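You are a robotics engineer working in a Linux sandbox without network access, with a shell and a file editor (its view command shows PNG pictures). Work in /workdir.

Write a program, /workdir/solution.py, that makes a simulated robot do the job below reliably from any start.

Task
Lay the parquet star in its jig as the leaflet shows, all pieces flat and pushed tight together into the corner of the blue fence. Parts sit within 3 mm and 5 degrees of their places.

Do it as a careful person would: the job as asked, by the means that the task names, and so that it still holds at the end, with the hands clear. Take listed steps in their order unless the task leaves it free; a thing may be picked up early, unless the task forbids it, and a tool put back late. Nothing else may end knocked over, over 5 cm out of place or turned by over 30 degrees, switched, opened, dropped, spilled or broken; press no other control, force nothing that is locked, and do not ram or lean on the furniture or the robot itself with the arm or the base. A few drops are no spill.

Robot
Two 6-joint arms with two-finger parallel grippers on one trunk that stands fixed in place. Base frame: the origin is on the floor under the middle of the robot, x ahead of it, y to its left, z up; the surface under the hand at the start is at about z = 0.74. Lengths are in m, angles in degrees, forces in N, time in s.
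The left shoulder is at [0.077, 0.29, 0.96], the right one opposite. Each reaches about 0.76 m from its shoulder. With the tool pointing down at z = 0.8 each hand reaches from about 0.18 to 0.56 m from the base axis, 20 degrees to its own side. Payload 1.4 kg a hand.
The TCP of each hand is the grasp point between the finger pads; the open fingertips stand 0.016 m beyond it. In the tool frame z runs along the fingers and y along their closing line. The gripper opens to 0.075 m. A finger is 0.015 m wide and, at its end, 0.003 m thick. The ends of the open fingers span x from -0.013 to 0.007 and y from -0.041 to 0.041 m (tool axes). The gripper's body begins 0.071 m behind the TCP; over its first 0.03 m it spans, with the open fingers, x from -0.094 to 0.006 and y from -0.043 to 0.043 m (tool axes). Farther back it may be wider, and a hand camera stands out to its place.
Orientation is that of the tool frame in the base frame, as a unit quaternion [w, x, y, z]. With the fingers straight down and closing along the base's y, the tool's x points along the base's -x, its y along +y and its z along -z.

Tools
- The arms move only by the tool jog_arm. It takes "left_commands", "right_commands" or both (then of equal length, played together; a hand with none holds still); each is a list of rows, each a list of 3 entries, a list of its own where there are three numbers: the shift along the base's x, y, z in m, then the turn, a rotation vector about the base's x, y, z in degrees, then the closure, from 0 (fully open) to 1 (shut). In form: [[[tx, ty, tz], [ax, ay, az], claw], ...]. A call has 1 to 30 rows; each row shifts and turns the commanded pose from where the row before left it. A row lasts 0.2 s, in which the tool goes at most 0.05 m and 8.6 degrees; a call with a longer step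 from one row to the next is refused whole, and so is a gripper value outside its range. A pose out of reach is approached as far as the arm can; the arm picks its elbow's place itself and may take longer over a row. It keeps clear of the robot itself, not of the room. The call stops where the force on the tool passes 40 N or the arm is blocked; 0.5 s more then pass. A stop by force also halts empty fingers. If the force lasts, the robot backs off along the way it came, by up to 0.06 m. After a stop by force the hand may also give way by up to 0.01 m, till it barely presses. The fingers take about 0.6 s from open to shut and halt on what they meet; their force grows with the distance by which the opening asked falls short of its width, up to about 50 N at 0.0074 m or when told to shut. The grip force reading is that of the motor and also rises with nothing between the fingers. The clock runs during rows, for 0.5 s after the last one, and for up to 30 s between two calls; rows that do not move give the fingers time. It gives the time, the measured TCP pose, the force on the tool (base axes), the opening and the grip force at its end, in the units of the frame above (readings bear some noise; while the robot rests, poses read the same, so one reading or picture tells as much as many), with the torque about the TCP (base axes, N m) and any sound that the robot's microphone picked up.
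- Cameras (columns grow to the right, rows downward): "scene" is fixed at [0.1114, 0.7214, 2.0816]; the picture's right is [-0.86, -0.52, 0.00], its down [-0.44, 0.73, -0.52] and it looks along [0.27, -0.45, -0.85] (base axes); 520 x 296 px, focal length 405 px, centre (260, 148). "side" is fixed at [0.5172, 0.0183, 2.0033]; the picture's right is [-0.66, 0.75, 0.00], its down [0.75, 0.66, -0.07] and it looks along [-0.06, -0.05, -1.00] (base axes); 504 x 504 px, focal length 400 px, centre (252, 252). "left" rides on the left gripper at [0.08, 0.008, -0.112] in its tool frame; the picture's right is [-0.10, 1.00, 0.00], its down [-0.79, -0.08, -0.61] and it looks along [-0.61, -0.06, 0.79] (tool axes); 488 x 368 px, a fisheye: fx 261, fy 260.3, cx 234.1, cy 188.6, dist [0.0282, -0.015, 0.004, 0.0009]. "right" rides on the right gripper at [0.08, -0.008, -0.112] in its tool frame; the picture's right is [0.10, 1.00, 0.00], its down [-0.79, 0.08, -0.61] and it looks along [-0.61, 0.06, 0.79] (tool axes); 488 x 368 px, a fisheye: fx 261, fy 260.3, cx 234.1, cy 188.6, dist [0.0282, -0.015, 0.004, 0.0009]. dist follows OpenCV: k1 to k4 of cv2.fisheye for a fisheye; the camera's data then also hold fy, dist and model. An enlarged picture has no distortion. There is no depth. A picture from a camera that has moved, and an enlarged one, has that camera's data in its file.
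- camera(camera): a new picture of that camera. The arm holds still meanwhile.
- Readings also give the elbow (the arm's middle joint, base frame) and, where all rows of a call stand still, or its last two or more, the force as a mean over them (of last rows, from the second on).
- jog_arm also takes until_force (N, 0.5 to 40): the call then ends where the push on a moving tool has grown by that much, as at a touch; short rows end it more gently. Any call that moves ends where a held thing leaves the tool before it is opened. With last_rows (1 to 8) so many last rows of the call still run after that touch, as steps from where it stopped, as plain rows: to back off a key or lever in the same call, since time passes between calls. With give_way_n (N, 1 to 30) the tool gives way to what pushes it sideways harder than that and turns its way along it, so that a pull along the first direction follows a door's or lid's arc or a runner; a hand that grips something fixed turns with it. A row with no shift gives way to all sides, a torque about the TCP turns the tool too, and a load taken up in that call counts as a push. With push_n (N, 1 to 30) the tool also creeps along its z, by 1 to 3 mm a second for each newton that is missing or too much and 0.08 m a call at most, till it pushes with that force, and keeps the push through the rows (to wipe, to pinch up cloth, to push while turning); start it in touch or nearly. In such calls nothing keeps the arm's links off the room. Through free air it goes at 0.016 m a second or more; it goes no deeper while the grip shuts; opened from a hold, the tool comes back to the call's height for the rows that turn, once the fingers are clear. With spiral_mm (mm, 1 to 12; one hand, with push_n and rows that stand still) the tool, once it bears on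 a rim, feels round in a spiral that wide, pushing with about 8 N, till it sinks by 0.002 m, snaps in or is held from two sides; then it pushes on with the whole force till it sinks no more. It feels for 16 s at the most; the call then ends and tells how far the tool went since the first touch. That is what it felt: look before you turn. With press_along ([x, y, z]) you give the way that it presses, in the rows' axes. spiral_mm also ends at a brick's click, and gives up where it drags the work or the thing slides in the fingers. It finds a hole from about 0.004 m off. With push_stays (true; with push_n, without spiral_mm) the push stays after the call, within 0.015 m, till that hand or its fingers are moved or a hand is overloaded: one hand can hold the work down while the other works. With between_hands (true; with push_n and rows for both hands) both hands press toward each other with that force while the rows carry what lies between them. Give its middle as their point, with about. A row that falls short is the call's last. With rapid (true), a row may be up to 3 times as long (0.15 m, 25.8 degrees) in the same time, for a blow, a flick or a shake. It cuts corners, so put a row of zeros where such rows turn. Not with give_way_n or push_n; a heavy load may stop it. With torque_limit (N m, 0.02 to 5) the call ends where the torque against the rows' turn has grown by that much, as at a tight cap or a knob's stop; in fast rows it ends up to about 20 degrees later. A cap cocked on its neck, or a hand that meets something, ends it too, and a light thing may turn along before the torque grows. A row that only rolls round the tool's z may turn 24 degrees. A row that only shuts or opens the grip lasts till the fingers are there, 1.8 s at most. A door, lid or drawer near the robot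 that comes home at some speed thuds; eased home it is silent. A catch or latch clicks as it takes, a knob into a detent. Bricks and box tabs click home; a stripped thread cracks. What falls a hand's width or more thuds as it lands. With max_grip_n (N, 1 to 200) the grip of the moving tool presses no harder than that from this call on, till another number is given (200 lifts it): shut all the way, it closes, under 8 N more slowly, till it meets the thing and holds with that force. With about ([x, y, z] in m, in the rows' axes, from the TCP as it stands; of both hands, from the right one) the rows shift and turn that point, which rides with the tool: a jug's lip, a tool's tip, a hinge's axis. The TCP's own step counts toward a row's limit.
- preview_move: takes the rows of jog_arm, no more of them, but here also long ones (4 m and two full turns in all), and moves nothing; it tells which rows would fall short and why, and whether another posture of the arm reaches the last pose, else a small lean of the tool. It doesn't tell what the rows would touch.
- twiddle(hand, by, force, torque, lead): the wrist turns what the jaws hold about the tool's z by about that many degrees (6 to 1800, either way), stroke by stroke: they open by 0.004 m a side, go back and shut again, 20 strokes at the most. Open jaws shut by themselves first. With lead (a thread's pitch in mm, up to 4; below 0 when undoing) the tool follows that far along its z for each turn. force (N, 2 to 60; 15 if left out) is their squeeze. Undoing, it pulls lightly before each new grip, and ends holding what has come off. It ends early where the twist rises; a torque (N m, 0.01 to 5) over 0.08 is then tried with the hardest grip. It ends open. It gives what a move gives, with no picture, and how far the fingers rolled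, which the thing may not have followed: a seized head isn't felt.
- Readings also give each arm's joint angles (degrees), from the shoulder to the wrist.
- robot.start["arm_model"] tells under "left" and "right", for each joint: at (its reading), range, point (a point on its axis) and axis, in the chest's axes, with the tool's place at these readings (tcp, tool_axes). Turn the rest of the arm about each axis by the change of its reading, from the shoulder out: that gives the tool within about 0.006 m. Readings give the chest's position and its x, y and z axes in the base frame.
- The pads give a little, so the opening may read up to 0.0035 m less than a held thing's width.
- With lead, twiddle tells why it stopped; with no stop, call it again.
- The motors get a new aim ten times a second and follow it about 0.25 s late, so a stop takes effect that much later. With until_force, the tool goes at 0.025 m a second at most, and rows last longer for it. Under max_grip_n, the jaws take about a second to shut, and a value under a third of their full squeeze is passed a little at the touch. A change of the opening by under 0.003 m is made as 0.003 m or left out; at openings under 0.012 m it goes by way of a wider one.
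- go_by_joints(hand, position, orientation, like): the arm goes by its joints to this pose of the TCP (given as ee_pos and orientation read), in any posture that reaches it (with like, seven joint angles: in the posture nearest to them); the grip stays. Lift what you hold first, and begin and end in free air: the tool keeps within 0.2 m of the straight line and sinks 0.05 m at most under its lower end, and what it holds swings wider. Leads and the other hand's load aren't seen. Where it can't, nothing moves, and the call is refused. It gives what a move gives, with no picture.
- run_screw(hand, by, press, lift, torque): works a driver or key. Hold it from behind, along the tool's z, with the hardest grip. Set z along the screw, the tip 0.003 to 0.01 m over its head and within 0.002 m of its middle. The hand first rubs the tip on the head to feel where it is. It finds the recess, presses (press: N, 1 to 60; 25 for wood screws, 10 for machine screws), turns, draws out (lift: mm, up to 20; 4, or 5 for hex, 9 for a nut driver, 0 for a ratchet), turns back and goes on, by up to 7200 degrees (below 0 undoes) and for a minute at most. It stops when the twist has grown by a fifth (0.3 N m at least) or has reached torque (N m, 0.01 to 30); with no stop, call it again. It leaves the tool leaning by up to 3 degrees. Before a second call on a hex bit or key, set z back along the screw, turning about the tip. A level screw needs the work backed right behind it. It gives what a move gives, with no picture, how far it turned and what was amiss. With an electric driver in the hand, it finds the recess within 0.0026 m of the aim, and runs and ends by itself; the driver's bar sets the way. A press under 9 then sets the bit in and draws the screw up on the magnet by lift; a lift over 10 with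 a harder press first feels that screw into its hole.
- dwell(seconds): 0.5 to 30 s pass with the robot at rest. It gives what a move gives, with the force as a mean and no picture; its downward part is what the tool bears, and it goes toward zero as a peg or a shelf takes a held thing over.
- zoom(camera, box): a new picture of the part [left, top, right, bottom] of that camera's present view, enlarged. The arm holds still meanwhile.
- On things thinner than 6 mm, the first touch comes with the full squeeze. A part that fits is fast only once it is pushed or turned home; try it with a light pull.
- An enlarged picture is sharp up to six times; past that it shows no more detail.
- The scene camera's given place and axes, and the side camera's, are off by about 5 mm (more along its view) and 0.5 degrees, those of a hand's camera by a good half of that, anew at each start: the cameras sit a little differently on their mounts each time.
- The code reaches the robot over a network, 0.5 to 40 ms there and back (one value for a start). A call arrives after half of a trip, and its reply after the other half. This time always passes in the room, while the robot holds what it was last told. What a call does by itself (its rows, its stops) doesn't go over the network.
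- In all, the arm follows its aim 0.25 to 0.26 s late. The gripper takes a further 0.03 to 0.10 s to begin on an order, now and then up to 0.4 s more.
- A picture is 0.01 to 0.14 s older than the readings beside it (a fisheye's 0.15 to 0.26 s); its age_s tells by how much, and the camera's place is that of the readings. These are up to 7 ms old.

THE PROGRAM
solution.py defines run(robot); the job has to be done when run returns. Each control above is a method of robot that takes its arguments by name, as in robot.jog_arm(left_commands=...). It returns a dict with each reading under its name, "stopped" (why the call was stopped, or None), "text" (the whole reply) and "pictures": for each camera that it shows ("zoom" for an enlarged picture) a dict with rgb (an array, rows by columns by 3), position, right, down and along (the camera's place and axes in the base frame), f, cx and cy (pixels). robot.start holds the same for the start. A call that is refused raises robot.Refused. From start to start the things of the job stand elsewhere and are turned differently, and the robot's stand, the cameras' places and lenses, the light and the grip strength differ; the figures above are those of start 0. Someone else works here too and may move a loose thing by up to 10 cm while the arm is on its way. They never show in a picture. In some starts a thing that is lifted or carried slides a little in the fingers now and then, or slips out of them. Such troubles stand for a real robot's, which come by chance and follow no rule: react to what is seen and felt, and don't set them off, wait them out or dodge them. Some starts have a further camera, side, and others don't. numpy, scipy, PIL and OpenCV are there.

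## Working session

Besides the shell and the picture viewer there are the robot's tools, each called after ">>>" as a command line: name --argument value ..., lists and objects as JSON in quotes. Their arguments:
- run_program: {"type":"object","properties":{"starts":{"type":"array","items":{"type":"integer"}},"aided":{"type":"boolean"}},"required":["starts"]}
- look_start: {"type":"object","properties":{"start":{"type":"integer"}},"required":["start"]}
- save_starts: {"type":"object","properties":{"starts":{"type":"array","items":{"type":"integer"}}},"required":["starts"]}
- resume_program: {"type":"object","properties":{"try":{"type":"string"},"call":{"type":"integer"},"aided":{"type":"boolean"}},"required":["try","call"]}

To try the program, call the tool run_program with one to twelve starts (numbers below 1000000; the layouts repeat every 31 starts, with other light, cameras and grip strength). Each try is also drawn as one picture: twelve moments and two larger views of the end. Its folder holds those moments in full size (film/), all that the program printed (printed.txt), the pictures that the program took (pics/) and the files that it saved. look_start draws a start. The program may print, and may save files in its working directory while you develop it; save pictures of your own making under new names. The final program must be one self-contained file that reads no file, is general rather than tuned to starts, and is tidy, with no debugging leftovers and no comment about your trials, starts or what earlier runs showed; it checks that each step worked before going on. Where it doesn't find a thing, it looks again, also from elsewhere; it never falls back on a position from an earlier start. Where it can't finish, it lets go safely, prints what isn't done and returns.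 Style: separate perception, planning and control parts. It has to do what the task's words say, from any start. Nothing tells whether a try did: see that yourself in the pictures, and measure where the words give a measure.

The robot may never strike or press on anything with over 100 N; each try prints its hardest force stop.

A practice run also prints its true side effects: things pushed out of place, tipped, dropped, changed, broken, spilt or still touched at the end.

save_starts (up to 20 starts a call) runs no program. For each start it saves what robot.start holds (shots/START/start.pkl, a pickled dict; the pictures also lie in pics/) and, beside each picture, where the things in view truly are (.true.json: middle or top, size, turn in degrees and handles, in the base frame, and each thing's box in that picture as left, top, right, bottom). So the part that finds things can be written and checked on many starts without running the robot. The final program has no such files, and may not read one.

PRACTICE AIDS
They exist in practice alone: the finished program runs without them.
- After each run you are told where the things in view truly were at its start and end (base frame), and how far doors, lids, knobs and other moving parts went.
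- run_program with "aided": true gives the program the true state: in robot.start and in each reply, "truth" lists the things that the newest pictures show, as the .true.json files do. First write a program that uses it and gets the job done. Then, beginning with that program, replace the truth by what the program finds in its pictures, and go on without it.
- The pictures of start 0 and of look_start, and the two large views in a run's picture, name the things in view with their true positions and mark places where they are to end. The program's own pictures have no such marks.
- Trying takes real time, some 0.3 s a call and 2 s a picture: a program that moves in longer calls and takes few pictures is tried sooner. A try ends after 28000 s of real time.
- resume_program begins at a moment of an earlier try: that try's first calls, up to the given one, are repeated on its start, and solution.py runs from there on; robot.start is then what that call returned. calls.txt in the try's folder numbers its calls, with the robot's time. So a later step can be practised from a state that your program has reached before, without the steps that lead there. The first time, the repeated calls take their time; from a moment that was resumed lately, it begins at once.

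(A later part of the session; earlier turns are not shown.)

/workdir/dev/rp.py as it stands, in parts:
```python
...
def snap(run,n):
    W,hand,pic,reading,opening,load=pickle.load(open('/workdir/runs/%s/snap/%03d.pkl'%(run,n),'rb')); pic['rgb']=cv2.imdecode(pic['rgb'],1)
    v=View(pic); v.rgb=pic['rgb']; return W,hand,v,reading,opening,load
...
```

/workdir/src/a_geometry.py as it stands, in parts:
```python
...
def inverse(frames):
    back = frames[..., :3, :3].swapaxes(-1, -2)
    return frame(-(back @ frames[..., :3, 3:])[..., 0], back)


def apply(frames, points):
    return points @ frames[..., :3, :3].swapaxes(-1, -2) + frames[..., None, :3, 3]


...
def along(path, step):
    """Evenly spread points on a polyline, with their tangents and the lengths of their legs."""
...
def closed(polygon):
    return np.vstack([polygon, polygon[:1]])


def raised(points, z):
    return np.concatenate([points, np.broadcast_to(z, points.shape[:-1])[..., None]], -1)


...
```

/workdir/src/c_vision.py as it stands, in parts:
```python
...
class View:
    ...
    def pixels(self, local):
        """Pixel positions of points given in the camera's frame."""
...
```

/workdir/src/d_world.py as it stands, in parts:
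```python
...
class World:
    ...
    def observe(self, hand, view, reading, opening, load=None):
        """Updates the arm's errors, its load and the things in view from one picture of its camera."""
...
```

```bash
cd /workdir; sed -n 260,520p src/f_plan.py
```

```text
def holding(load, pose, level):
    """The posture at which a load lies at this pose."""
    return upright_posture(lying(pose, level) @ inverse(load.grasp)) * (1, 1, 1, 1, 1, 0)


# ======================================================================================
# Planning: pushes, chosen by trying many in the simulation
# ======================================================================================

PIECE, HAND, WAY, SIDEWAYS, HEADING, TILT, ROLL, OPENING, RUN_UP = range(9)
LEAST_GAIN = 0.4
DRAG_SLACK, TIPPING_LEAD = 7 * MM, 12 * MM
DRAG_TILTS = np.array([48, 56, 62]) * DEG
PUSH_JIGGLE = np.array([0, 0, 7 * DEG, 3 * MM, 4 * DEG, 2 * DEG, 0, 0, 0.5 * MM])


@dataclass
class Push:
    """Lower the fingertips at a posture and move them level; `outcome` holds the poses expected.

    In a drag they press on the piece's top."""
    hand: str
    piece: Thing
    posture: np.ndarray
    opening: float
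    stroke: np.ndarray
    outcome: dict
    gain: float
    drag: bool = False


class PushSearch:
    """Looks for the push after which cost(poses of the pieces) is least."""

    def __init__(self, world, pieces, cost, longest, rng):
        self.room, self.pieces, self.cost, self.rng = Room(world), pieces, cost, rng
        self.level, self.steps = pieces[0].level, int(longest / SLIDE_STEP)
        self.poses = np.array([piece.pose for piece in pieces])
        self.outlines = np.array([piece.outline for piece in pieces])

    def draw(self, shares, ways, scatter, hands, count=3000):
        """Random pushes on the pieces, each about along its way."""
        rng, rows = self.rng, np.arange(count)
        pushes = np.zeros((count, 9))
        pushes[:, PIECE] = piece = rng.choice(len(shares), count, p=shares / shares.sum())
        pushes[:, HAND] = hand = rng.choice([list(HANDS).index(name) for name in hands], count)
        pushes[:, WAY] = way = ways[piece] + rng.normal(0, scatter, count)
        outlines = self.outlines[piece] - self.poses[piece, None, :2]
        sideways = cross(direction(way)[:, None], outlines)
        share = np.where(rng.random(count) < 0.5, rng.normal(0, 0.2, count), rng.uniform(-1, 1, count))
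        pushes[:, SIDEWAYS] = abs(share) * np.where(share > 0, sideways.max(1), sideways.min(1))
        faces, sides = -normals(outlines), length(np.roll(outlines, -1, 1) - outlines)
        face = ((faces * direction(way)[:, None]).sum(-1) * (sides > MM) + rng.uniform(0, 0.4, (count, 4))).argmax(1)
        offset = self.poses[piece, :2] - np.array([shoulder(name)[:2] for name in HANDS])[hand]
        style = rng.choice(4, count, p=(0.4, 0.15, 0.3, 0.15))
        square_on = bearing(faces[rows, face]) + np.pi * rng.integers(0, 2, count) + np.pi / 2 * (style == 1)
        pushes[:, HEADING] = np.where(style < 2, square_on, bearing(offset) + rng.normal(0, 20 * DEG, count))
        pushes[:, TILT] = np.clip((length(offset) - 0.45) * 3.6 + rng.normal(0.1, 0.22, count), -10 * DEG, 50 * DEG)
        widest = np.clip(sides[rows, face] - 18 * MM, 14 * MM, MAX_OPENING)
        pushes[:, OPENING] = (style == 0) * (rng.random(count) < 0.8) * widest * rng.choice((0.75, 1), count)
        stretched = (length(offset) > 0.63) & (style != 0) & (rng.random(count) < (length(offset) - 0.6) / 0.1)
        pushes[stretched, HEADING] = (bearing(offset) + rng.normal(0, 6 * DEG, count))[stretched]
        pushes[stretched, TILT] = rng.uniform(45, 66, stretched.sum()) * DEG
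        pushes[stretched, ROLL] = rng.uniform(-90, 90, stretched.sum()) * DEG
        pushes[:, RUN_UP] = rng.uniform(3 * MM, 7 * MM, count)
        return pushes

    def prepare(self, pushes, most):
        """The pushes that a hand can make, with their first postures, longest strokes and effort."""
        ways, piece = direction(pushes[:, WAY]), pushes[:, PIECE].astype(int)
        starts = posture(np.zeros(3), *pushes[:, [HEADING, TILT, ROLL]].T)
        tips = apply(tool_frame(starts)[:, None], finger_corners(pushes[:, OPENING])[:, :, 0])
        starts[:, 2] = self.level + FINGER_HEIGHT + MM - tips[..., 2].min((1, 2))
        prints, _ = finger_prints(starts, pushes[:, OPENING], self.level + THICKNESS)
        starts[:, :2] = self.poses[piece, :2] + pushes[:, [SIDEWAYS]] * ways[:, ::-1] * (-1, 1) - 0.17 * ways
        for _ in range(7):
            apart = gap(prints + starts[:, None, None, :2], self.outlines[piece, None]).min(1)
            starts[:, :2] += (apart - pushes[:, RUN_UP])[:, None] * ways
        keep = np.flatnonzero(apart < pushes[:, RUN_UP] + MM)
        keep = keep[self.reachable(pushes[keep], starts[keep])]
        gaps = self.room.finger_gap(starts[keep], pushes[keep, OPENING])
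        keep, gaps = keep[gaps > MM][:most], gaps[gaps > MM][:most]
        pushes, starts = pushes[keep], starts[keep]
        marks = np.linspace(0, self.steps, 8)
        path = shifted(starts[:, None], SLIDE_STEP * marks[:, None] * ways[keep, None])
        free = np.cumprod(self.reachable(pushes, path) & (self.room.body_gap(path, pushes[:, [OPENING]]) > 3 * MM), 1).sum(1)
        effort = np.exp(-gaps / (1.5 * MM)) + 0.1 * abs(pushes[:, ROLL]) + 0.1 * np.maximum(pushes[:, TILT] - 0.6, 0)
        effort += self.room.misgiving(starts)
        return pushes[free > 1], starts[free > 1], marks[free - 1][free > 1], effort[free > 1]

    def reachable(self, pushes, postures):
        able = np.zeros(postures.shape[:-1], bool)
        for index, hand in enumerate(HANDS):
            able[pushes[:, HAND] == index] = self.room.joint_room(hand, postures[pushes[:, HAND] == index]) > 0
        return able

    def rate(self, pushes, starts, longest, effort, repeats=1):
        """The cost after each push and each step of it, over repeats with errors, and the poses."""
        errors = self.rng.normal(0, 1, (repeats, 3)) * (np.arange(repeats) > 0)[:, None]
        prints, _ = finger_prints(starts, pushes[:, OPENING], self.level + THICKNESS)
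        prints = prints + 1.3 * MM * errors[:, None, None, None, :2]
        poses = slide([piece.shape for piece in self.pieces], self.poses, self.room.walls(self.level),
                      prints.reshape(-1, 2, 4, 2), np.tile(direction(pushes[:, WAY]), (repeats, 1)), self.steps + 1,
                      np.repeat(np.exp(0.35 * errors[:, 2]), len(pushes)))
        costs = self.cost(poses).reshape(repeats, len(pushes), -1).mean(0)
        steps = np.arange(self.steps + 1)
        costs = sum(share * costs[:, np.maximum(steps + lag, 0)] for lag, share in zip(range(-3, 2), (0.1, 0.2, 0.3, 0.3, 0.1)))
        return np.where(steps <= longest[:, None], costs + effort[:, None] + 0.025 * steps, np.inf), poses

    def best(self, pushes):
        """The best of these pushes and of their neighbours, or None if none is worth making."""
        for most, kept in ((200, 10), (110, 8)):
            batch = self.prepare(pushes, most)
            if not len(batch[0]):
                return None
            leaders = np.argsort(self.rate(*batch)[0].min(1))[:kept]
            batch = [part[leaders] for part in batch]
            jiggled = np.tile(batch[0], (30, 1))
            pushes = np.vstack([batch[0], jiggled + self.rng.normal(0, 1, jiggled.shape) * PUSH_JIGGLE])
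        costs, poses = self.rate(*batch, repeats=9)
        index, step = np.unravel_index(costs.argmin(), costs.shape)
        push, start = batch[0][index], batch[1][index]
        gain = float(self.cost(self.poses[None, None])[0, 0] - costs.min())
        if gain < LEAST_GAIN:
            return None
        return Push(list(HANDS)[int(push[HAND])], self.pieces[int(push[PIECE])], start, push[OPENING],
                    step * SLIDE_STEP * direction(push[WAY]), dict(zip(self.pieces, poses[index, max(step - 1, 0)])), gain)

    def best_drag(self, hands):
        """The best way to draw the first piece along a free path with a finger laid on its top."""
        piece, steps, ways = self.pieces[0], np.arange(self.steps + 1), direction(np.arange(0, 360, 10) * DEG)
        poses = np.tile(self.poses, (len(ways), len(steps), 1, 1))
        poses[:, :, 0, :2] += SLIDE_STEP * steps[:, None] * ways[:, None]
        gaps = Room(self.room.world, but=piece).piece_gap(piece.shape, poses[:, :, 0], self.level)
        costs = np.where(np.cumprod(gaps > min(gaps[0, 0], 3 * MM) - 0.3 * MM, 1), self.cost(poses) + 0.025 * steps, np.inf)
        gains = costs[0, 0] - costs
        hand = min(hands, key=lambda hand: length(piece.pose[:2] - shoulder(hand)[:2]))
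        plans = []
        for side, tilt, opening in itertools.product((1, -1), DRAG_TILTS, (0, 35 * MM)):
            heading = bearing(piece.pose[:2] - shoulder(hand)[:2]) - side * 16 * DEG
            postures, touches, wedges = finger_on_top(piece, heading, tilt, side * np.pi / 2, opening)
            usable = (self.room.joint_room(hand, postures) > 0) & (self.room.body_gap(postures, opening) > 6 * MM)
            if not usable.any():
                continue
            postures, touches, wedges = postures[usable], touches[usable], wedges[usable]
            steady = np.tanh(-outside(touches + TIPPING_LEAD * ways[:, None, None], piece.outline) / (5 * MM))
            holds = np.clip(0.3 + np.moveaxis(wedges @ ways.T, -1, 0), 0, 1)
            odds = (steady * holds).mean(-1) - 0.07 * self.room.misgiving(postures) - 2 * length(touches[:, 0] - piece.pose[:2])
            for way, touch in enumerate(odds.argmax(1)):
                slip = outside(touches[touch, 0] + (SLIDE_STEP * steps[:, None] + TIPPING_LEAD / 2) * ways[way], piece.outline)
                step = gains[way, :max((slip < 0).sum(), 7)].argmax()
                plans.append(Push(hand, piece, postures[touch], opening, (step * SLIDE_STEP + DRAG_SLACK) * ways[way],
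                                  {piece: poses[way, step, 0]}, gains[way, step] * odds[way, touch] * (1 - tilt / 4), drag=True))
        for plan in sorted(plans, key=lambda plan: -plan.gain):
            end = shifted(plan.posture, plan.stroke)[None]
            if plan.gain > LEAST_GAIN and self.room.body_gap(end, plan.opening) > 6 * MM and self.room.joint_room(hand, end) > 0:
                return plan
        return None


def finger_on_top(piece, heading, tilt, roll, opening):
    """Postures that lay a slanting finger on a piece; for each, and for some errors of it, where the
    finger touches and which way it wedges the piece. It wedges where its tip reaches over an edge."""
    bare = posture(np.zeros(3), heading, tilt, roll)
    edges = min(apply(tool_frame(bare), finger_corners(opening)[:, :2, 2:]), key=lambda finger: finger[..., 2].min())
    tip = edges[0].mean(0)
    underside = np.linspace(edges[0], edges[1], 14)[:9]
    underside = np.concatenate([underside.mean(1, keepdims=True), underside], 1).reshape(-1, 3) - tip
    errors = np.vstack([(0, 0), 3 * MM * direction(np.arange(6) * np.pi / 3)])
    tips = piece.pose[:2] + np.array(list(itertools.product(np.arange(-36, 37, 2) * MM, repeat=2)))
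    points = tips[:, None, None] + errors[:, None] + underside[:, :2]
    over = outside(points, piece.outline) < 0
    usable, first = over.any(-1).all(-1), over.argmax(-1)
    touches = np.take_along_axis(points, first[..., None, None], 2)[usable, :, 0]
    across = normals(piece.outline)
    crossed = (touches @ across.T - (across * piece.outline).sum(1)).argmax(-1)
    return (shifted(bare, raised(tips[usable], piece.level + THICKNESS) - tip), touches,
            -across[crossed] * (first[usable, :, None] > 2))


def misfit(shape, poses, target):
    """About how far a piece's corners are from where they belong."""
    return np.hypot(length(poses[..., :2] - target[:2]), 0.7 * shape.radius * wrap(poses[..., 2] - target[2], shape.period))


def plan_seating(world, targets, rng, hands=tuple(HANDS)):
    """The push that brings pieces nearest to their targets, given as (pose, tolerance) in the room."""
    pieces = list(targets) + [piece for piece in world.pieces if piece.present and piece.level == BOARD and piece not in targets]

    def cost(poses):
        return sum(np.hypot(misfit(piece.shape, poses[:, :, i], target), tolerance) / MM
                   for i, (piece, (target, tolerance)) in enumerate(targets.items()))

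    errors = np.array([misfit(piece.shape, piece.pose, target) for piece, (target, _) in targets.items()])
    ways = np.array([bearing(target[:2] - piece.pose[:2] + MM) for piece, (target, _) in targets.items()])
    search = PushSearch(world, pieces, cost, min(errors.max() * 1.2 + 22 * MM, 80 * MM), rng)
    return search.best(search.draw(errors**2, ways, 30 * DEG, hands))


def grip_reach():
    """How far from its shoulder a hand grips, for headings from 0 to 180 degrees off the arm's."""
    radii = np.arange(0.3, 0.75, 0.004)
    tips = raised(shoulder("left")[:2] + np.outer(radii, (1, 0)), TABLE + 8 * MM)[:, None, None]
    postures = posture(tips, np.arange(0, 181, 5)[:, None] * DEG, TILTS)
    return (radii[:, None] * (joint_room(backward("left", tool_frame(postures))) > LEAST_JOINT_ROOM).any(-1)).max(0)


GRIP_REACH = grip_reach()
NEAREST_GRIP = 0.26


def grip_lack(shape, poses, others, margin):
    """About how far a piece has to move before a hand can grip it among these outlines."""
    points, headings = placed(GRIPS[shape][:, :2], poses), poses[..., None, 2] + GRIPS[shape][:, 2]
    arms = points - np.array([shoulder(hand)[:2] for hand in HANDS]).reshape((2,) + (1,) * (points.ndim - 1) + (2,))
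    reach = np.interp(abs(wrap(headings - bearing(arms))), np.arange(0, 181, 5) * DEG, GRIP_REACH)
    out_of_reach = np.maximum(np.maximum((length(arms) - reach).min(0), NEAREST_GRIP - points[..., 0]) + margin, 0)
    pads = np.array(list(itertools.product((-14 * MM, 0, 14 * MM), np.array([-1, 1]) * (GRIP_WIDTH[shape] / 2 + 5 * MM))))
    pads = (points[..., None, :] + rotated(pads, headings[..., None])).reshape(poses.shape[:-1] + (-1, 2))
    across = normals(others)
    apart = (across @ pads.swapaxes(-1, -2)[..., None, :, :] - (across * others).sum(-1)[..., None]).max(-2).min(-2)
    cramped = np.maximum(5 * MM + margin / 2 - apart.reshape(headings.shape + (-1,)).min(-1), 0)
    return (out_of_reach + 1.5 * cramped + 8 * MM * GRIPS[shape][:, 3]).min(-1)


def plan_fetch(world, piece, margin, rng, hands=tuple(HANDS)):
    """The push or drag that brings a piece nearest to where it can be gripped."""
    pieces = [piece] + [other for other in world.pieces if other is not piece and other.present
                        and other.level == piece.level and gap(other.outline, piece.outline) < 0.11]
    walls = Room(world).walls(piece.level)
    shoulders = np.array([shoulder(hand)[:2] for hand in HANDS])

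    def remoteness(poses):
        beyond = np.maximum(length(poses[..., None, :2] - shoulders).min(-1) - 0.7 + 4 * margin, 0)
        return 1.5 * beyond + 3 * np.maximum(outside(poses[..., :2], world.work_area) + 10 * MM, 0)

    def cost(poses):
        some = poses[:, ::3]
        others = [placed(other.shape.outline, some[:, :, i]) for i, other in enumerate(pieces) if i]
        others = np.stack(others + [np.broadcast_to(wall, some.shape[:2] + wall.shape) for wall in walls], 2)
        shoved = length(some[:, :, 1:, :2] - search.poses[1:, :2]).sum(-1) * (0.1 if piece.level == TABLE else 1)
        total = grip_lack(piece.shape, some[:, :, 0], others, margin) + remoteness(some).sum(-1) + shoved
        return np.repeat(total, 3, 1)[:, :poses.shape[1]] / (3 * MM)

    search = PushSearch(world, pieces, cost, 84 * MM, rng)
    shares = np.array([4.0] + [gap(other.outline, piece.outline) < 15 * MM for other in pieces[1:]])
    drag = search.best_drag(hands)
    if drag and length(piece.pose[:2] - shoulders).min() > 0.675:
        return drag
    push = search.best(search.draw(shares, np.full(len(pieces), np.pi), 80 * DEG, hands, 5000))
    return max(filter(None, (push, drag)), key=lambda plan: plan.gain, default=None)
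```

```bash
cd /workdir; cat src/g_control.py src/h_job.py
```

```text
from f_plan import *

# ======================================================================================
# Control: moving an arm, gripping, putting down and pushing
# ======================================================================================

ROWS_PER_CALL = 30
BLOCKED = 6 * MM


class Arm:
    """Moves one arm so that its tool truly follows postures, as far as the world knows its errors."""

    def __init__(self, robot, world, hand):
        self.robot, self.world, self.hand = robot, world, hand
        self.take(robot.start)
        self.aim, self.asked, self.load = self.reading, self.opening, None
        self.posture, self.aim_known = self.present_posture(), True

    def take(self, reply):
        self.reading, self.opening = read_tool(reply, self.hand), reply[self.hand + "_gripper_width"]

    @property
    def tool(self):
        return self.world.tool(self.hand, self.reading)

    @property
    def lag(self):
        """How far the fingertips are from where they were sent."""
        return fingertips(self.tool) - self.posture[:3]

    def present_posture(self):
        return upright_posture(self.tool)

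    def play(self, postures, rest=1):
        """Sends the tool through postures, a row each, and tells whether it got to the end."""
        closure, rows = float(np.clip(1 - self.asked / MAX_OPENING, 0, 1)), []
        if len(postures):
            self.posture = postures[-1]
            for aim in forward(self.hand, within_limits(self.world.joints_for(self.hand, tool_frame(postures)))):
                shift, spin = aim[:3, 3] - self.aim[:3, 3], rotation_vector(aim[:3, :3] @ self.aim[:3, :3].T) / DEG
                parts = 1 + int(max(length(shift) / 0.049, length(spin) / 8.5))
                rows += [[(shift / parts).tolist(), (spin / parts).tolist(), closure]] * parts
                self.aim = aim
        rows += [[[0, 0, 0], [0, 0, 0], closure]] * rest
        for first in range(0, len(rows), ROWS_PER_CALL):
            reply = self.robot.jog_arm(**{self.hand + "_commands": rows[first:first + ROWS_PER_CALL]})
            self.take(reply)
            if reply["stopped"]:
                self.recover()
                return False
        return True

    def recover(self):
        """After a stop the robot aims at where the tool has come to rest."""
        self.take(self.robot.dwell(seconds=1))
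        self.aim, self.posture, self.aim_known = self.reading, self.present_posture(), False

    def straight(self, goal, stride=9 * MM, rest=1):
        return self.play(line(self.posture, goal, stride), rest)

    def travel(self, goal, opening=None):
        """Rises clear of the pieces and goes to a posture in free air."""
        top = cruising(self.posture, self.load)
        rise = line(self.posture, top, 12 * MM) if top[2] > self.posture[2] + MM else np.zeros((0, 6))
        if opening is not None and abs(opening - self.asked) > MM:
            if len(rise) and not self.play(rise, 0):
                return False
            rise, self.asked = rise[:0], opening
        if not self.play(np.vstack([rise, route(self.world, self.hand, top, goal, self.load)]), 2):
            return False
        astray = length(self.reading[:3, 3] - self.aim[:3, 3])
        if astray > (9 * MM if self.aim_known else 3 * MM):
            self.aim = self.reading
            self.straight(self.posture, rest=2)
        self.aim_known = True
        return True

    def lower(self, goal):
        """Comes down to a posture and tells whether nothing was in the way."""
        free = self.straight(goal) and self.lag[2] < BLOCKED
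        if not free:
            self.world.mishaps.append(goal)
        return free

    def set_opening(self, opening):
        self.asked = opening
        self.play([])

    def look(self, calibrate=False):
        view = View(self.robot.camera(camera=self.hand)["pictures"][self.hand])
        if calibrate:
            self.world.calibrate_mount(self.hand, view, self.opening)
        self.world.observe(self.hand, view, self.reading, self.opening, self.load)
        return view

    def holds(self, shape):
        return -5 * MM < self.opening - GRIP_WIDTH[shape] < 2.5 * MM

    def pick(self, plan):
        """Grips a piece; if that fails, the fingers are open again."""
        if not (self.travel(cruising(plan.posture), plan.opening) and self.lower(plan.posture)):
            return False
        planned = tool_frame(plan.posture)
        slip = (inverse(self.tool) @ planned)[:3, 3] * (1, 0, 1)
        self.set_opening(0)
        if not self.holds(plan.piece.shape):
            self.world.mishaps.append(plan.posture)
            self.set_opening(plan.opening)
            return False
        self.load = Load(plan.piece, frame(slip) @ inverse(planned) @ plan.piece.frame)
        plan.piece.present, plan.piece.in_hand = False, True
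        return True

    def put_down(self, goal):
        """Lowers the load to a pose in the jig's frame, and tells whether it got there."""
        def there():
            pose = compose(self.world.jig.pose, goal)
            return holding(self.load, pose, self.world.level_at(pose[:2]))

        for _ in range(2):
            if not (self.travel(cruising(there(), self.load)) and self.holds(self.load.piece.shape)):
                return False
            self.look()
            if length(there()[:2] - self.posture[:2]) > 1.5 * MM:
                self.straight(cruising(there(), self.load))
            if self.lower(shifted(there(), (0, 0, -MM))):
                return True
        return False

    def let_go(self, spread):
        """Opens the fingers a little and notes that the load lies under them."""
        load, self.load = self.load, None
        self.world.put_by(self.hand, load.piece, flat_pose(self.tool @ load.grasp), spread)
        self.set_opening(GRIP_WIDTH[load.piece.shape] + 2 * RELEASE)

    def push(self, plan):
        """Makes a push and draws back from the piece; tells whether the fingers got down to it."""
        if not (self.travel(cruising(plan.posture), plan.opening) and self.lower(plan.posture)):
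            return False
        way = plan.stroke / max(length(plan.stroke), MM)
        if self.straight(shifted(plan.posture, plan.stroke), 6 * MM):
            back = min(4 * MM - min(self.lag[:2] @ way, 0), length(plan.stroke))
            self.straight(shifted(self.posture, -back * way), rest=0)
        return True

    def drag(self, plan):
        """Draws a piece along by its top; the arm's give sets the force."""
        planned_at = plan.piece.pose
        if not self.travel(cruising(plan.posture), plan.opening):
            return False
        self.look()
        touch = shifted(plan.posture, (plan.piece.pose - planned_at)[:2])
        self.world.mishaps.append(plan.posture)
        depth = np.interp(length(touch[:2] - shoulder(self.hand)[:2]), (0.4, 0.7), (5 * MM, 15 * MM))
        if not (self.straight(cruising(touch)) and self.straight(shifted(touch, (0, 0, -depth)))):
            return False
        return self.straight(shifted(self.posture, plan.stroke), 6 * MM)
from g_control import *

# ======================================================================================
# The job
# ======================================================================================

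# Views of the table for the left hand, mirrored for the right: x, y, z, heading, tilt.
SURVEY = [(0.45, 0.17, 0.93, -20, 10), (0.52, 0.15, 0.91, -35, 18), (0.60, 0.34, 0.93, 0, 28), (0.50, 0.36, 0.93, 0, 10),
          (0.38, 0.18, 0.93, -10, 0), (0.38, 0.45, 0.93, 5, 0), (0.26, 0.36, 0.95, 0, 0)]
WIDER_SURVEY = [(0.26, 0.14, 0.93, -25, 0), (0.26, 0.56, 0.93, 25, 0), (0.40, 0.57, 0.91, 25, 10), (0.53, 0.52, 0.90, 20, 24),
                (0.63, 0.40, 0.88, -5, 35), (0.60, 0.20, 0.90, -20, 32), (0.50, 0.30, 0.90, -50, 15), (0.36, 0.02, 0.92, -30, 5)]
PARKED = (0.26, 0.42, 0.95, 0, 0)
# The error that a laid piece may keep, by the number of tries that did not lessen it.
ALLOWANCES = np.array([1.5, 1.8, 2.4, 2.4, 2.4, 2.4, 3, 3, 4]) * MM
STEPS_PER_SLOT = 40


def sided(hand, view):
    x, y, z, heading, tilt = view
    return posture((x, y * HANDS[hand], z), heading * HANDS[hand] * DEG, tilt * DEG)


class Unfinished(Exception):
    """The job cannot be brought to its end."""


class Job:
    def __init__(self, robot):
        self.world = World(robot.start)
        self.arms = {hand: Arm(robot, self.world, hand) for hand in HANDS}
        self.arm = self.arms["right"]
        self.rng = np.random.default_rng(0)
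        self.laid = {}
        self.setbacks = Counter()

    def use(self, hand):
        """Makes this the working arm, with the other out of its way."""
        if hand != self.arm.hand:
            self.park(self.arm)
            self.arm = self.arms[hand]
        return self.arm

    def park(self, arm):
        goal = sided(arm.hand, PARKED)
        if length(goal[:3] - arm.posture[:3]) > 0.1:
            arm.travel(goal)

    # ---- looking

    def all_found(self):
        found = [piece.shape for piece in self.world.pieces if piece.present]
        return all(found.count(shape) >= PIECES_PER_SHAPE for shape in PIECE_SHAPES)

    def survey(self):
        for hand in HANDS:
            arm = self.use(hand)
            for index, view in enumerate(SURVEY):
                arm.travel(sided(hand, view), MAX_OPENING)
                picture = arm.look(calibrate=index == 0)
                if self.world.jig and index < 4:
                    self.world.leaflet.watch(picture, self.world.jig)
        self.search_table(WIDER_SURVEY)
        if not self.world.jig:
            raise Unfinished("the jig was not found")
        self.world.note_area()

    def search_table(self, views):
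        """Looks from more places, each time a little differently, till every piece is found."""
        for hand in sorted(HANDS, key=lambda hand: hand != self.arm.hand):
            for view in views:
                if self.all_found():
                    return
                self.use(hand).travel(sided(hand, view + self.rng.uniform(-1, 1, 5) * (0.015, 0.03, 0.01, 12, 2)))
                self.arm.look()

    def inspect(self, hand, piece, near=None, shunned=()):
        """Looks at where a piece should be, from elsewhere if need be; tells whether it was seen."""
        arm, tried = self.use(hand), []
        for _ in range(3):
            tried.append(viewpoint(self.world, hand, piece, arm.posture if near is None else near, [*shunned, *tried]))
            arm.travel(tried[-1])
            arm.look()
            if piece.seen_at < self.world.pictures:
                self.world.loosen(piece, UNSURE / 2)
            elif not self.world.surprised:
                break
        piece.present = piece.seen_at > self.world.pictures - len(tried)
        part_overlaps(self.world)
        return piece.present

    def just_seen(self, hand, piece):
        """Whether this hand's last picture, taken close by, showed the piece."""
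        return (hand == self.arm.hand and piece.seen_at == self.world.pictures
                and length(self.arm.posture[:2] - piece.pose[:2]) < 0.12)

    def checked(self, planner):
        """A plan that is made, or made anew, after a close look with the hand that is to act."""
        plan = planner(tuple(HANDS), None)
        if plan is None or self.just_seen(plan.hand, plan.piece):
            return plan, plan is None
        if not self.inspect(plan.hand, plan.piece, plan.posture):
            return None, False
        return planner((plan.hand,), plan.piece), False

    # ---- acting

    def carry(self, plan):
        """Carries a piece and tells whether it was put down where planned."""
        arm, piece = self.use(plan.hand), plan.piece
        if not arm.pick(plan):
            self.world.loosen(piece, UNSURE / 2)
            self.inspect(plan.hand, piece)
            return False
        done = arm.put_down(plan.goal)
        if not done and arm.holds(piece.shape):
            arm.travel(cruising(plan.posture, arm.load))
            arm.lower(plan.posture)
        arm.let_go(UNSURE / 4 if done else 2 * UNSURE)
        return self.inspect(plan.hand, piece) and done

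    def push(self, plan):
        arm = self.use(plan.hand)
        pushed = arm.drag(plan) if plan.drag else arm.push(plan)
        for piece, pose in plan.outcome.items():
            way = misfit(piece.shape, pose, piece.pose)
            if pushed:
                self.world.state[piece.index] = pose
            slack = (1.5 * MM if piece is plan.piece else 0.3 * MM) + 0.25 * way
            self.world.loosen(piece, slack * np.array([1, 1, 1.5 / piece.shape.radius]))
        self.inspect(plan.hand, plan.piece)

    # ---- the pattern

    def target(self, slot):
        """A slot's pose in the jig's frame for now."""
        if slot.leeway:
            later = SLOTS[SLOTS.index(slot) + 2]
            if later not in self.laid or self.error(later) > 3 * MM:
                return slot.pose - (slot.leeway, 0, 0)
        return slot.pose

    def error(self, slot):
        return misfit(slot.shape, relative(self.world.jig.pose, self.laid[slot].pose), self.target(slot))

    def tolerance(self, slot):
        return 1.0 if self.target(slot) is slot.pose else 3.0

    def loose_pieces(self):
        return [piece for piece in self.world.pieces if piece.present and piece not in self.laid.values()]

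    def fetch(self, pieces):
        """Pushes one of these pieces toward where it can be gripped."""
        def lack(piece):
            others = [other.outline for other in self.world.pieces if other.present and other is not piece]
            return grip_lack(piece.shape, piece.pose, np.array(others), 0) + 10 * MM * self.setbacks[piece]

        piece = min(pieces, key=lack)
        self.setbacks[piece] += 1
        margin = min(10 + 4 * self.setbacks[piece], 30) * MM
        plan, _ = self.checked(lambda hands, _: plan_fetch(self.world, piece, margin, self.rng, hands) if piece.present else None)
        if plan:
            self.push(plan)

    def move(self, pieces, target):
        """Takes one step toward having one of these pieces at target, or off the board with none.

        Gives the piece once it has been put down there.
        """
        def planner(hands, chosen):
            plans = [plan_carry(self.world, piece, target, self.rng, hands, 2.5 * MM if self.setbacks[piece] < 5 else MM)
                     for piece in ([chosen] if chosen else pieces)]
            return min(filter(None, plans), key=lambda plan: plan.cost + self.setbacks[plan.piece] / 2, default=None)

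        plan, hopeless = self.checked(planner)
        if hopeless:
            self.fetch(pieces)
        elif plan and self.carry(plan):
            return plan.piece if plan.final else None
        elif plan:
            self.setbacks[plan.piece] += 1
        return None

    def fill(self, slot):
        """Takes one step toward having a piece at this slot."""
        loose = self.loose_pieces()
        kin = [piece for piece in loose if piece.shape is slot.shape]
        place = compose(self.world.jig.pose, slot.pose)
        in_the_way = [piece for piece in loose if piece.level == BOARD
                      and gap(piece.outline, placed(slot.shape.outline, place)) < 45 * MM]
        nearly_there = [piece for piece in in_the_way if piece in kin and misfit(slot.shape, piece.pose, place) < 25 * MM]
        if not kin:
            self.search_table(SURVEY + WIDER_SURVEY)
        elif nearly_there:
            self.laid[slot] = nearly_there[0]
        elif any(piece not in kin for piece in in_the_way) or len(in_the_way) > 1:
            self.move(in_the_way, None)
        elif piece := self.move(in_the_way or kin, self.target(slot)):
            self.laid[slot] = piece

    def lay_anew(self, slot):
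        """Tries to lift a piece that pushing does not seat, and to put it down again."""
        piece = self.laid.pop(slot)
        for _ in range(3):
            if piece.present and self.move([piece], self.target(slot)):
                self.laid[slot] = piece
                return

    def excess(self, slot):
        """A laid piece's error as a share of what it may keep."""
        return self.error(slot) / self.tolerance(slot) / ALLOWANCES[min(self.setbacks[slot], len(ALLOWANCES) - 1)]

    def tighten(self):
        """Takes one step toward having the laid pieces in their places; tells whether any was left."""
        def planner(hands, _):
            targets = {piece: (compose(self.world.jig.pose, self.target(slot)), 0.6 * MM * self.tolerance(slot) ** 1.5)
                       for slot, piece in self.laid.items() if piece.present}
            return plan_seating(self.world, targets, self.rng, hands)

        worst = max(self.laid, key=self.excess)
        if self.excess(worst) < 1:
            return False
        errors = {slot: self.error(slot) for slot in self.laid}
        plan, hopeless = self.checked(planner)
        if plan:
            self.push(plan)
        elif hopeless:
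            self.world.loosen(self.laid[worst], UNSURE / 8)
            self.inspect(self.arm.hand, self.laid[worst], shunned=[self.arm.posture])
        if max(error - self.error(slot) for slot, error in errors.items() if error > errors[worst] / 2) < 0.6 * MM + errors[worst] / 10:
            self.setbacks[worst] += 1
            if self.setbacks[worst] % 4 == 0 and self.excess(worst) > 1:
                self.lay_anew(worst)
        return True

    def check_laid(self):
        """Looks for laid pieces that have gone missing, and forgets those that have left the board."""
        for slot, piece in list(self.laid.items()):
            if not (piece.present or self.inspect(self.arm.hand, piece)) or piece.level != BOARD:
                del self.laid[slot]

    def complete(self, slots):
        """Works till these slots are filled and tight."""
        for _ in range(STEPS_PER_SLOT):
            self.check_laid()
            empty = [slot for slot in slots if slot not in self.laid]
            if empty:
                self.fill(empty[0])
            elif not self.tighten():
                return
        raise Unfinished(f"piece {len(slots)} of {len(SLOTS)} ({slots[-1].shape.name}) could not be laid")

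    def review(self):
        """Looks over the whole star anew, from several sides."""
        for piece in self.laid.values():
            self.world.loosen(piece, UNSURE / 10)
        for slot in SLOTS:
            self.setbacks[slot] = 0
            if slot.shape is SQUARE:
                piece = self.laid[slot]
                self.inspect("left" if slot.pose[1] > -PANEL / 2 else "right", piece)

    def do(self):
        self.survey()
        for count in range(1, len(SLOTS) + 1):
            self.complete(SLOTS[:count])
        self.review()
        self.complete(SLOTS)


def run(robot):
    job = Job(robot)
    try:
        job.do()
        print("The parquet star is laid.")
    except Unfinished as reason:
        print(f"Not done: {reason}.")
    job.park(job.arm)
```

```bash
cd /workdir; cat dev/real.py dev/tracing.py dev/rp.py dev/lg.sh; ls runs | tail -20; ls runs/029_start77 | head -20; ls runs/029_start77/snap | head -3; nproc; df -h . | tail -1
```

```text
# tracing for runs on the simulated robot
from tracing import *
from t12 import draw
import copy
N=[0]; SNAP=True
def before_obs(W,hand,view,reading,opening,load=None):
    N[0]+=1
    if SNAP:
        pic=dict(PIC[0]); pic['rgb']=cv2.imencode('.png',pic['rgb'])[1]
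        pickle.dump((W,hand,pic,reading,opening,load),open('snap/%03d.pkl'%N[0],'wb'))
    return fingertips(W.tool(hand,reading)),{p:(p.pose,p.present) for p in W.pieces},load and load.grasp
def after_obs(W,r,c,hand,view,reading,opening,load=None):
    d=(fingertips(view.camera@inverse(view.mount))-c[0])*1e3; ev=[]
    for p in W.pieces:
        if p not in c[1]: ev.append('+'+nm(p)+ps(p.pose))
        elif c[1][p][1] and not p.present: ev.append('LOST %s %.2f'%(nm(p),p.score))
        elif p.present and not c[1][p][1]: ev.append('FOUND '+nm(p)+ps(p.pose))
        elif p.present and misfit(p.shape,p.pose,c[1][p][0])>4*MM: ev.append('%s moved %.0f'%(nm(p),misfit(p.shape,p.pose,c[1][p][0])*1e3))
    if load: ev.append('held %.2f %s %.1f'%(load.score,((load.grasp-c[2])[:3,3]*1e3),rotation_vector(load.grasp[:3,:3]@c[2][:3,:3].T)[1]/DEG))
    seen=[p for p in W.things if p.seen_at==W.pictures]
    log('      pic',N[0],hand[0],'tip',d,'seen',len(seen),'%.2f'%np.mean([p.score for p in seen] or [0]),'J%.2f'%W.jig.score if W.jig in seen else '',' '.join(ev))
    im=PIC[0]['rgb'].copy()
    for p in W.things: draw(view,im,p.shape,p.pose,p.level,(0,255,0) if p.seen_at==W.pictures else (255,0,255))
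    if load:
        P=view.pixels(apply(inverse(view.mount)@load.grasp,raised(along(closed(load.piece.shape.outline),.004)[0],THICKNESS))); cv2.polylines(im,[np.int32(P*16)],True,(0,255,255),1,cv2.LINE_AA,4)
    cv2.imwrite('%d.jpg'%N[0],im[...,::-1],[cv2.IMWRITE_JPEG_QUALITY,92])
PIC=[None]
wrapm(View,'__init__',lambda v,pic:PIC.__setitem__(0,pic))
wrapm(World,'observe',before_obs,after_obs)
wrapm(Arm,'take',None,lambda a,r,c,reply:(setattr(a,'reply',reply),reply.get('stopped') and log('   STOPPED',reply['stopped'])))
wrapm(Arm,'lower',None,lambda a,r,c,g:log('    lower',r,a.lag*1e3,'F',np.array(a.reply[a.hand+'_contact_force'])))
wrapm(Arm,'straight',None,lambda a,r,c,g,stride=0,rest=1:stride==6*MM and log('    stroke lag',a.lag*1e3,'F',np.array(a.reply[a.hand+'_contact_force'])))
wrapm(Arm,'pick',None,lambda a,r,c,p:log('    picked',r,'%.1f'%(a.opening*1e3)))
def go(robot,upto=None):
    os.makedirs('snap',exist_ok=True); job,res=main(robot,upto=upto); print(res); pickle.dump(job.world,open('world.pkl','wb'))
    for cam in ('side','scene'):
        try:
            v=View(robot.start['pictures'][cam]); c=v.pixels(v.local(raised(placed(np.array([[-.122,-.122]]),job.world.jig.pose),BOARD)))[0]
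            r=robot.zoom(camera=cam,box=[int(x) for x in np.r_[c-60,c+60]]); cv2.imwrite('end.png',r['pictures']['zoom']['rgb'][...,::-1]); break
        except Exception: pass
# development tracing: wraps the program's methods, writes log.txt
import sys,time,pickle,copyreg,traceback,functools,os
import h_job as H
from h_job import *
import h_job,g_control,f_plan
np.set_printoptions(suppress=True,linewidth=200,precision=1)
SH={s.name:s for s in PIECE_SHAPES+(JIG,)}
def _shape(n): return SH[n]
copyreg.pickle(Shape,lambda s:(_shape,(s.name,)))
def _slot(i): return SLOTS[i]
copyreg.pickle(Slot,lambda s:(_slot,(SLOTS.index(s),)))
NAMES='A B S1 T1 T2 D1 D2 D4 D3 S2 S3 D6 D5 D8 D7 S4 T3 T4 C D'.split()
LOG=[None]; T0=[time.time()]; COUNT={}
def log(*a):
    print('%4d'%(time.time()-T0[0]),*a,file=LOG[0],flush=True)
def nm(p): return {'m':'m','w':'w','o':'s','c':'t','a':'r','j':'J'}[p.shape.name[0]]+(str(p.world.pieces.index(p)) if p.shape is not JIG else '')
def ps(p): return '(%.0f,%.0f,%.0f)'%(p[0]*1e3,p[1]*1e3,wrap(p[2])/DEG)
def pp(P): return '(%.0f,%.0f,%.0f h%.0f t%.0f r%.0f)'%(*(P[:3]*1e3),wrap(P[3])/DEG,P[4]/DEG,P[5]/DEG)
def errs(job,all=False):
    out=[]
    for s,p in job.laid.items():
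        e=relative(job.world.jig.pose,p.pose)-job.target(s)
        if all or job.error(s)>1.0*MM: out.append('%s(%.1f,%.1f,%.1f)'%(NAMES[SLOTS.index(s)],e[0]*1e3,e[1]*1e3,wrap(e[2],s.shape.period)/DEG))
    return ' '.join(out)
def wrapm(cls,name,before=None,after=None):
    f=getattr(cls,name)
    @functools.wraps(f)
    def g(self,*a,**k):
        c=before(self,*a,**k) if before else None; r=f(self,*a,**k)
        if after: after(self,r,c,*a,**k)
        return r
    setattr(cls,name,g)
def count(k): COUNT[k]=COUNT.get(k,0)+1
wrapm(Job,'complete',lambda j,s:log('=====',NAMES[len(s)-1]))
wrapm(Job,'carry',lambda j,p:(count('carry'),log('CARRY',p.hand,nm(p.piece),ps(p.piece.pose),pp(p.posture),'open %.0f'%(p.opening*1e3),'->',ps(p.goal),'final' if p.final else 'STAGE','cost %.1f'%p.cost)),
      lambda j,r,c,p:log('   carried',r,'off',((relative(j.world.jig.pose,p.piece.pose)-p.goal)[:2]*1e3),'%.1f'%(wrap(relative(j.world.jig.pose,p.piece.pose)[2]-p.goal[2],p.piece.shape.period)/DEG)))
wrapm(Job,'push',lambda j,p:(count('push'),log('DRAG' if p.drag else 'PUSH',p.hand,nm(p.piece),ps(p.piece.pose),pp(p.posture),'open %.0f'%(p.opening*1e3),'by',(p.stroke*1e3).round(),'gain %.1f'%p.gain,'expect',ps(p.outcome[p.piece]))),
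      lambda j,r,c,p:log('   pushed',ps(p.piece.pose),'miss',(p.piece.pose-p.outcome[p.piece])[:2]*1e3,'%.1f'%(wrap((p.piece.pose-p.outcome[p.piece])[2],p.piece.shape.period)/DEG),'|',errs(j)))
wrapm(Job,'lay_anew',lambda j,s:(count('anew'),log('ANEW',NAMES[SLOTS.index(s)],errs(j))))
wrapm(Job,'review',None,lambda j,r,c:log('REVIEW',errs(j)))
wrapm(Job,'fetch',lambda j,p:(count('fetch'),log('fetch',[nm(q) for q in p])))
wrapm(Job,'search_table',lambda j,p:None if j.all_found() else (count('search'),log('SEARCH, have',sum(p.present for p in j.world.pieces))))
def main(robot,Job_=Job,upto=None,logfile='log.txt'):
    LOG[0]=open(logfile,'w'); T0[0]=time.time(); COUNT.clear(); job=Job_(robot); c0=time.process_time(); res='DONE'
    if upto: del SLOTS[upto:]
    try: job.do()
    except Unfinished as e: res='UNFINISHED '+str(e)
    except Exception: res='CRASH '+traceback.format_exc()[-700:]
    log(res,COUNT,'cpu %.0f'%(time.process_time()-c0)); log(errs(job,True))
    try: job.park(job.arm)
    except Exception: pass
    return job,res+' %s cpu %.0f max err %.1f'%(COUNT,time.process_time()-c0,max([job.error(s) for s in job.laid]+[0])*1e3)
# replay helpers for snapshots
import sys; sys.path[:0]=['/workdir/src','/workdir/dev']
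from tracing import *
from t12 import draw
from view import mosaic
def snap(run,n):
    W,hand,pic,reading,opening,load=pickle.load(open('/workdir/runs/%s/snap/%03d.pkl'%(run,n),'rb')); pic['rgb']=cv2.imdecode(pic['rgb'],1)
    v=View(pic); v.rgb=pic['rgb']; return W,hand,v,reading,opening,load
def annotate(W,v,k=1):
    im=cv2.resize(v.rgb,None,fx=k,fy=k,interpolation=cv2.INTER_CUBIC)
    for p in W.things: draw(v,im,p.shape,p.pose,p.level,(0,255,0) if p.seen_at==W.pictures else (255,0,255),k)
    return im
#!/bin/bash
# compact log: lg.sh run [from-pattern] [lines]
sed 's/np.float64//g' /workdir/runs/$1/log.txt | awk -v p="${2:-}" 'p==""||$0~p{on=1} on' | grep -Ev "lower True|picked True|stroke lag" | awk '!/ pic /||/LOST|FOUND|moved|\+[mwstr]|seen 0/' | sed -E 's/^ *[0-9]+ +//; s/tip \[[^]]*\] //; s/([0-9]\.[0-9])[0-9]/\1/g; s/  +/ /g' | cut -c1-${W:-170} | head -${3:-60}
024_start20
024_start22
024_start27
025_start19
025_start22
026_start19
026_start22
027_start19
027_start22
028_start19
028_start22
029_start77
029_start82
029_start84
029_start85
029_start86
029_start95
030_start86
031_start95
032_start95
1.jpg
10.jpg
100.jpg
101.jpg
102.jpg
103.jpg
104.jpg
105.jpg
106.jpg
107.jpg
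108.jpg
109.jpg
11.jpg
110.jpg
111.jpg
112.jpg
113.jpg
114.jpg
115.jpg
116.jpg
001.pkl
002.pkl
003.pkl
2
/dev/vda        252G  4.7G   77G   6% /
```

```bash
cd /workdir; for r in runs/029_start*; do echo $r; grep -h "held" $r/log.txt | sed -E 's/.*pic ([0-9]+) .*held/\1/' | awk '{gsub(/[\[\]]/," "); if (($3*$3+$5*$5)>9 || $6*$6>9) printf "%s | ", $0}' | tr -s ' '; echo; done
```

```text
runs/029_start77
95 0.88 -5.62 0.29 -4.35 -1.3 | 111 0.88 -0.29 0.35 -3.26 -0.3 | 
runs/029_start82
23 0.69 -4.17 0.02 4. -0.0 | 38 0.95 -3.88 -0.14 -0.05 -0.7 | 82 0.93 -3.14 -0.01 -0.37 -0.6 | 95 0.88 -3.01 0. 0.29 -0.0 | 101 0.87 0.06 -0.58 -5.7 -5.9 | 114 0.98 -2.83 0.07 1.12 -0.3 | 
runs/029_start84
21 0.87 1.12 0.06 -5.76 3.9 | 47 0.92 -2.26 0.22 2.52 -1.0 | 107 0.91 -2.58 0.12 1.91 0.7 | 124 0.93 -3.16 -0.04 -1.35 -0.3 | 149 0.85 2.21 -0.14 -2.23 -0.1 | 
runs/029_start85
16 0.65 -7.39 -0.06 6.51 -0.4 | 85 0.90 3.08 0.05 -0.83 0.8 | 
runs/029_start86
46 0.97 -1.94 -0.61 2.51 0.7 | 54 0.71 -5.82 -0.08 -5.51 6.5 | 55 0.81 7.89 -0.19 -0.51 -0.6 | 70 0.86 -3.24 -1.18 5.61 -1.2 | 99 0.80 3.51 0.42 -3.97 -0.9 | 106 0.95 -3.15 -0.02 0.44 0.4 | 130 0.92 -1.45 -0.84 3.98 0.4 | 143 0.65 -5.49 -0.09 -6.05 5.9 | 144 0.78 -4.88 -0.02 3.41 6.7 | 157 0.71 -0.23 -0.33 -3.44 -0.5 | 
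runs/029_start95
27 0.86 -3.25 -0.14 1.32 0.1 | 40 0.88 -3.21 -0.03 0.14 -0.2 | 45 0.88 -4.34 0.3 2.94 -1.1 | 57 0.95 -3.58 0.26 3.87 0.2 | 72 0.89 -2.78 -0.12 1.4 -0.0 | 98 0.95 -2.04 -0.07 2.26 -0.2 | 111 0.85 -2.04 0.21 2.81 -0.4 | 
```

```bash
cd /workdir/dev; cat view.py; cat > h1.py <<'E'
from rp import *
cases=[('029_start86',54),('029_start86',55),('029_start86',143),('029_start86',144),('029_start85',16),('029_start82',23),('029_start82',101),('029_start77',95)]
ims=[]
for run,n in cases:
    W,hand,v,reading,opening,load=snap(run,n)
    g0=load.grasp.copy()
    W.observe(hand,v,reading,opening,load)
    im=cv2.resize(v.rgb,None,fx=3,fy=3,interpolation=cv2.INTER_CUBIC)
    for g,c in ((g0,(255,0,255)),(load.grasp,(0,255,0))):
        for z in (0,THICKNESS):
            P=(v.pixels(apply(inverse(v.mount)@g,raised(along(closed(load.piece.shape.outline),.002)[0],z)))+.5)*3-.5
            for p in P: cv2.circle(im,tuple(np.int32(p*16)),12,c,-1,cv2.LINE_AA,4)
    c=np.int32(v.pixels((inverse(v.mount)@g0)[:3,3])*3)
    eye=(inverse(g0)@v.mount)[:3,3]
    print(run,n,load.piece.shape.name,'eye',eye*1e3,'score %.2f'%load.score)
    ims.append(im[c[1]-170:c[1]+130,c[0]-200:c[0]+200])
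cv2.imwrite('/tmp/a.png',np.vstack([np.hstack(ims[:4]),np.hstack(ims[4:])])[...,::-1])
E
python h1.py
```

```text
import sys,pickle,cv2,numpy as np
def mosaic(ims,cols,size=None,out='/tmp/a.png'):
    if size: ims=[cv2.resize(i,size,interpolation=cv2.INTER_AREA) for i in ims]
    H=max(i.shape[0] for i in ims); W=max(i.shape[1] for i in ims)
    ims=[np.pad(i,((0,H-i.shape[0]),(0,W-i.shape[1]),(0,0))) for i in ims]
    while len(ims)%cols: ims.append(0*ims[0])
    cv2.imwrite(out,np.vstack([np.hstack(ims[j:j+cols]) for j in range(0,len(ims),cols)])[...,::-1])
029_start86 54 cherry triangle eye [143.36  -1.33  41.99] score 0.71
029_start86 55 cherry triangle eye [146.51  -1.48  17.51] score 0.81
029_start86 143 ash strip eye [-140.83   -8.59   39.46] score 0.65
029_start86 144 ash strip eye [-142.9    -8.35   16.77] score 0.78
029_start85 16 ash strip eye [140.2   -6.3   67.34] score 0.65
029_start82 23 ash strip eye [140.99   6.17  40.41] score 0.69
029_start82 101 oak square eye [-141.6    -6.07   41.15] score 0.87
029_start77 95 oak square eye [ -8.5  156.33  45.67] score 0.88
```

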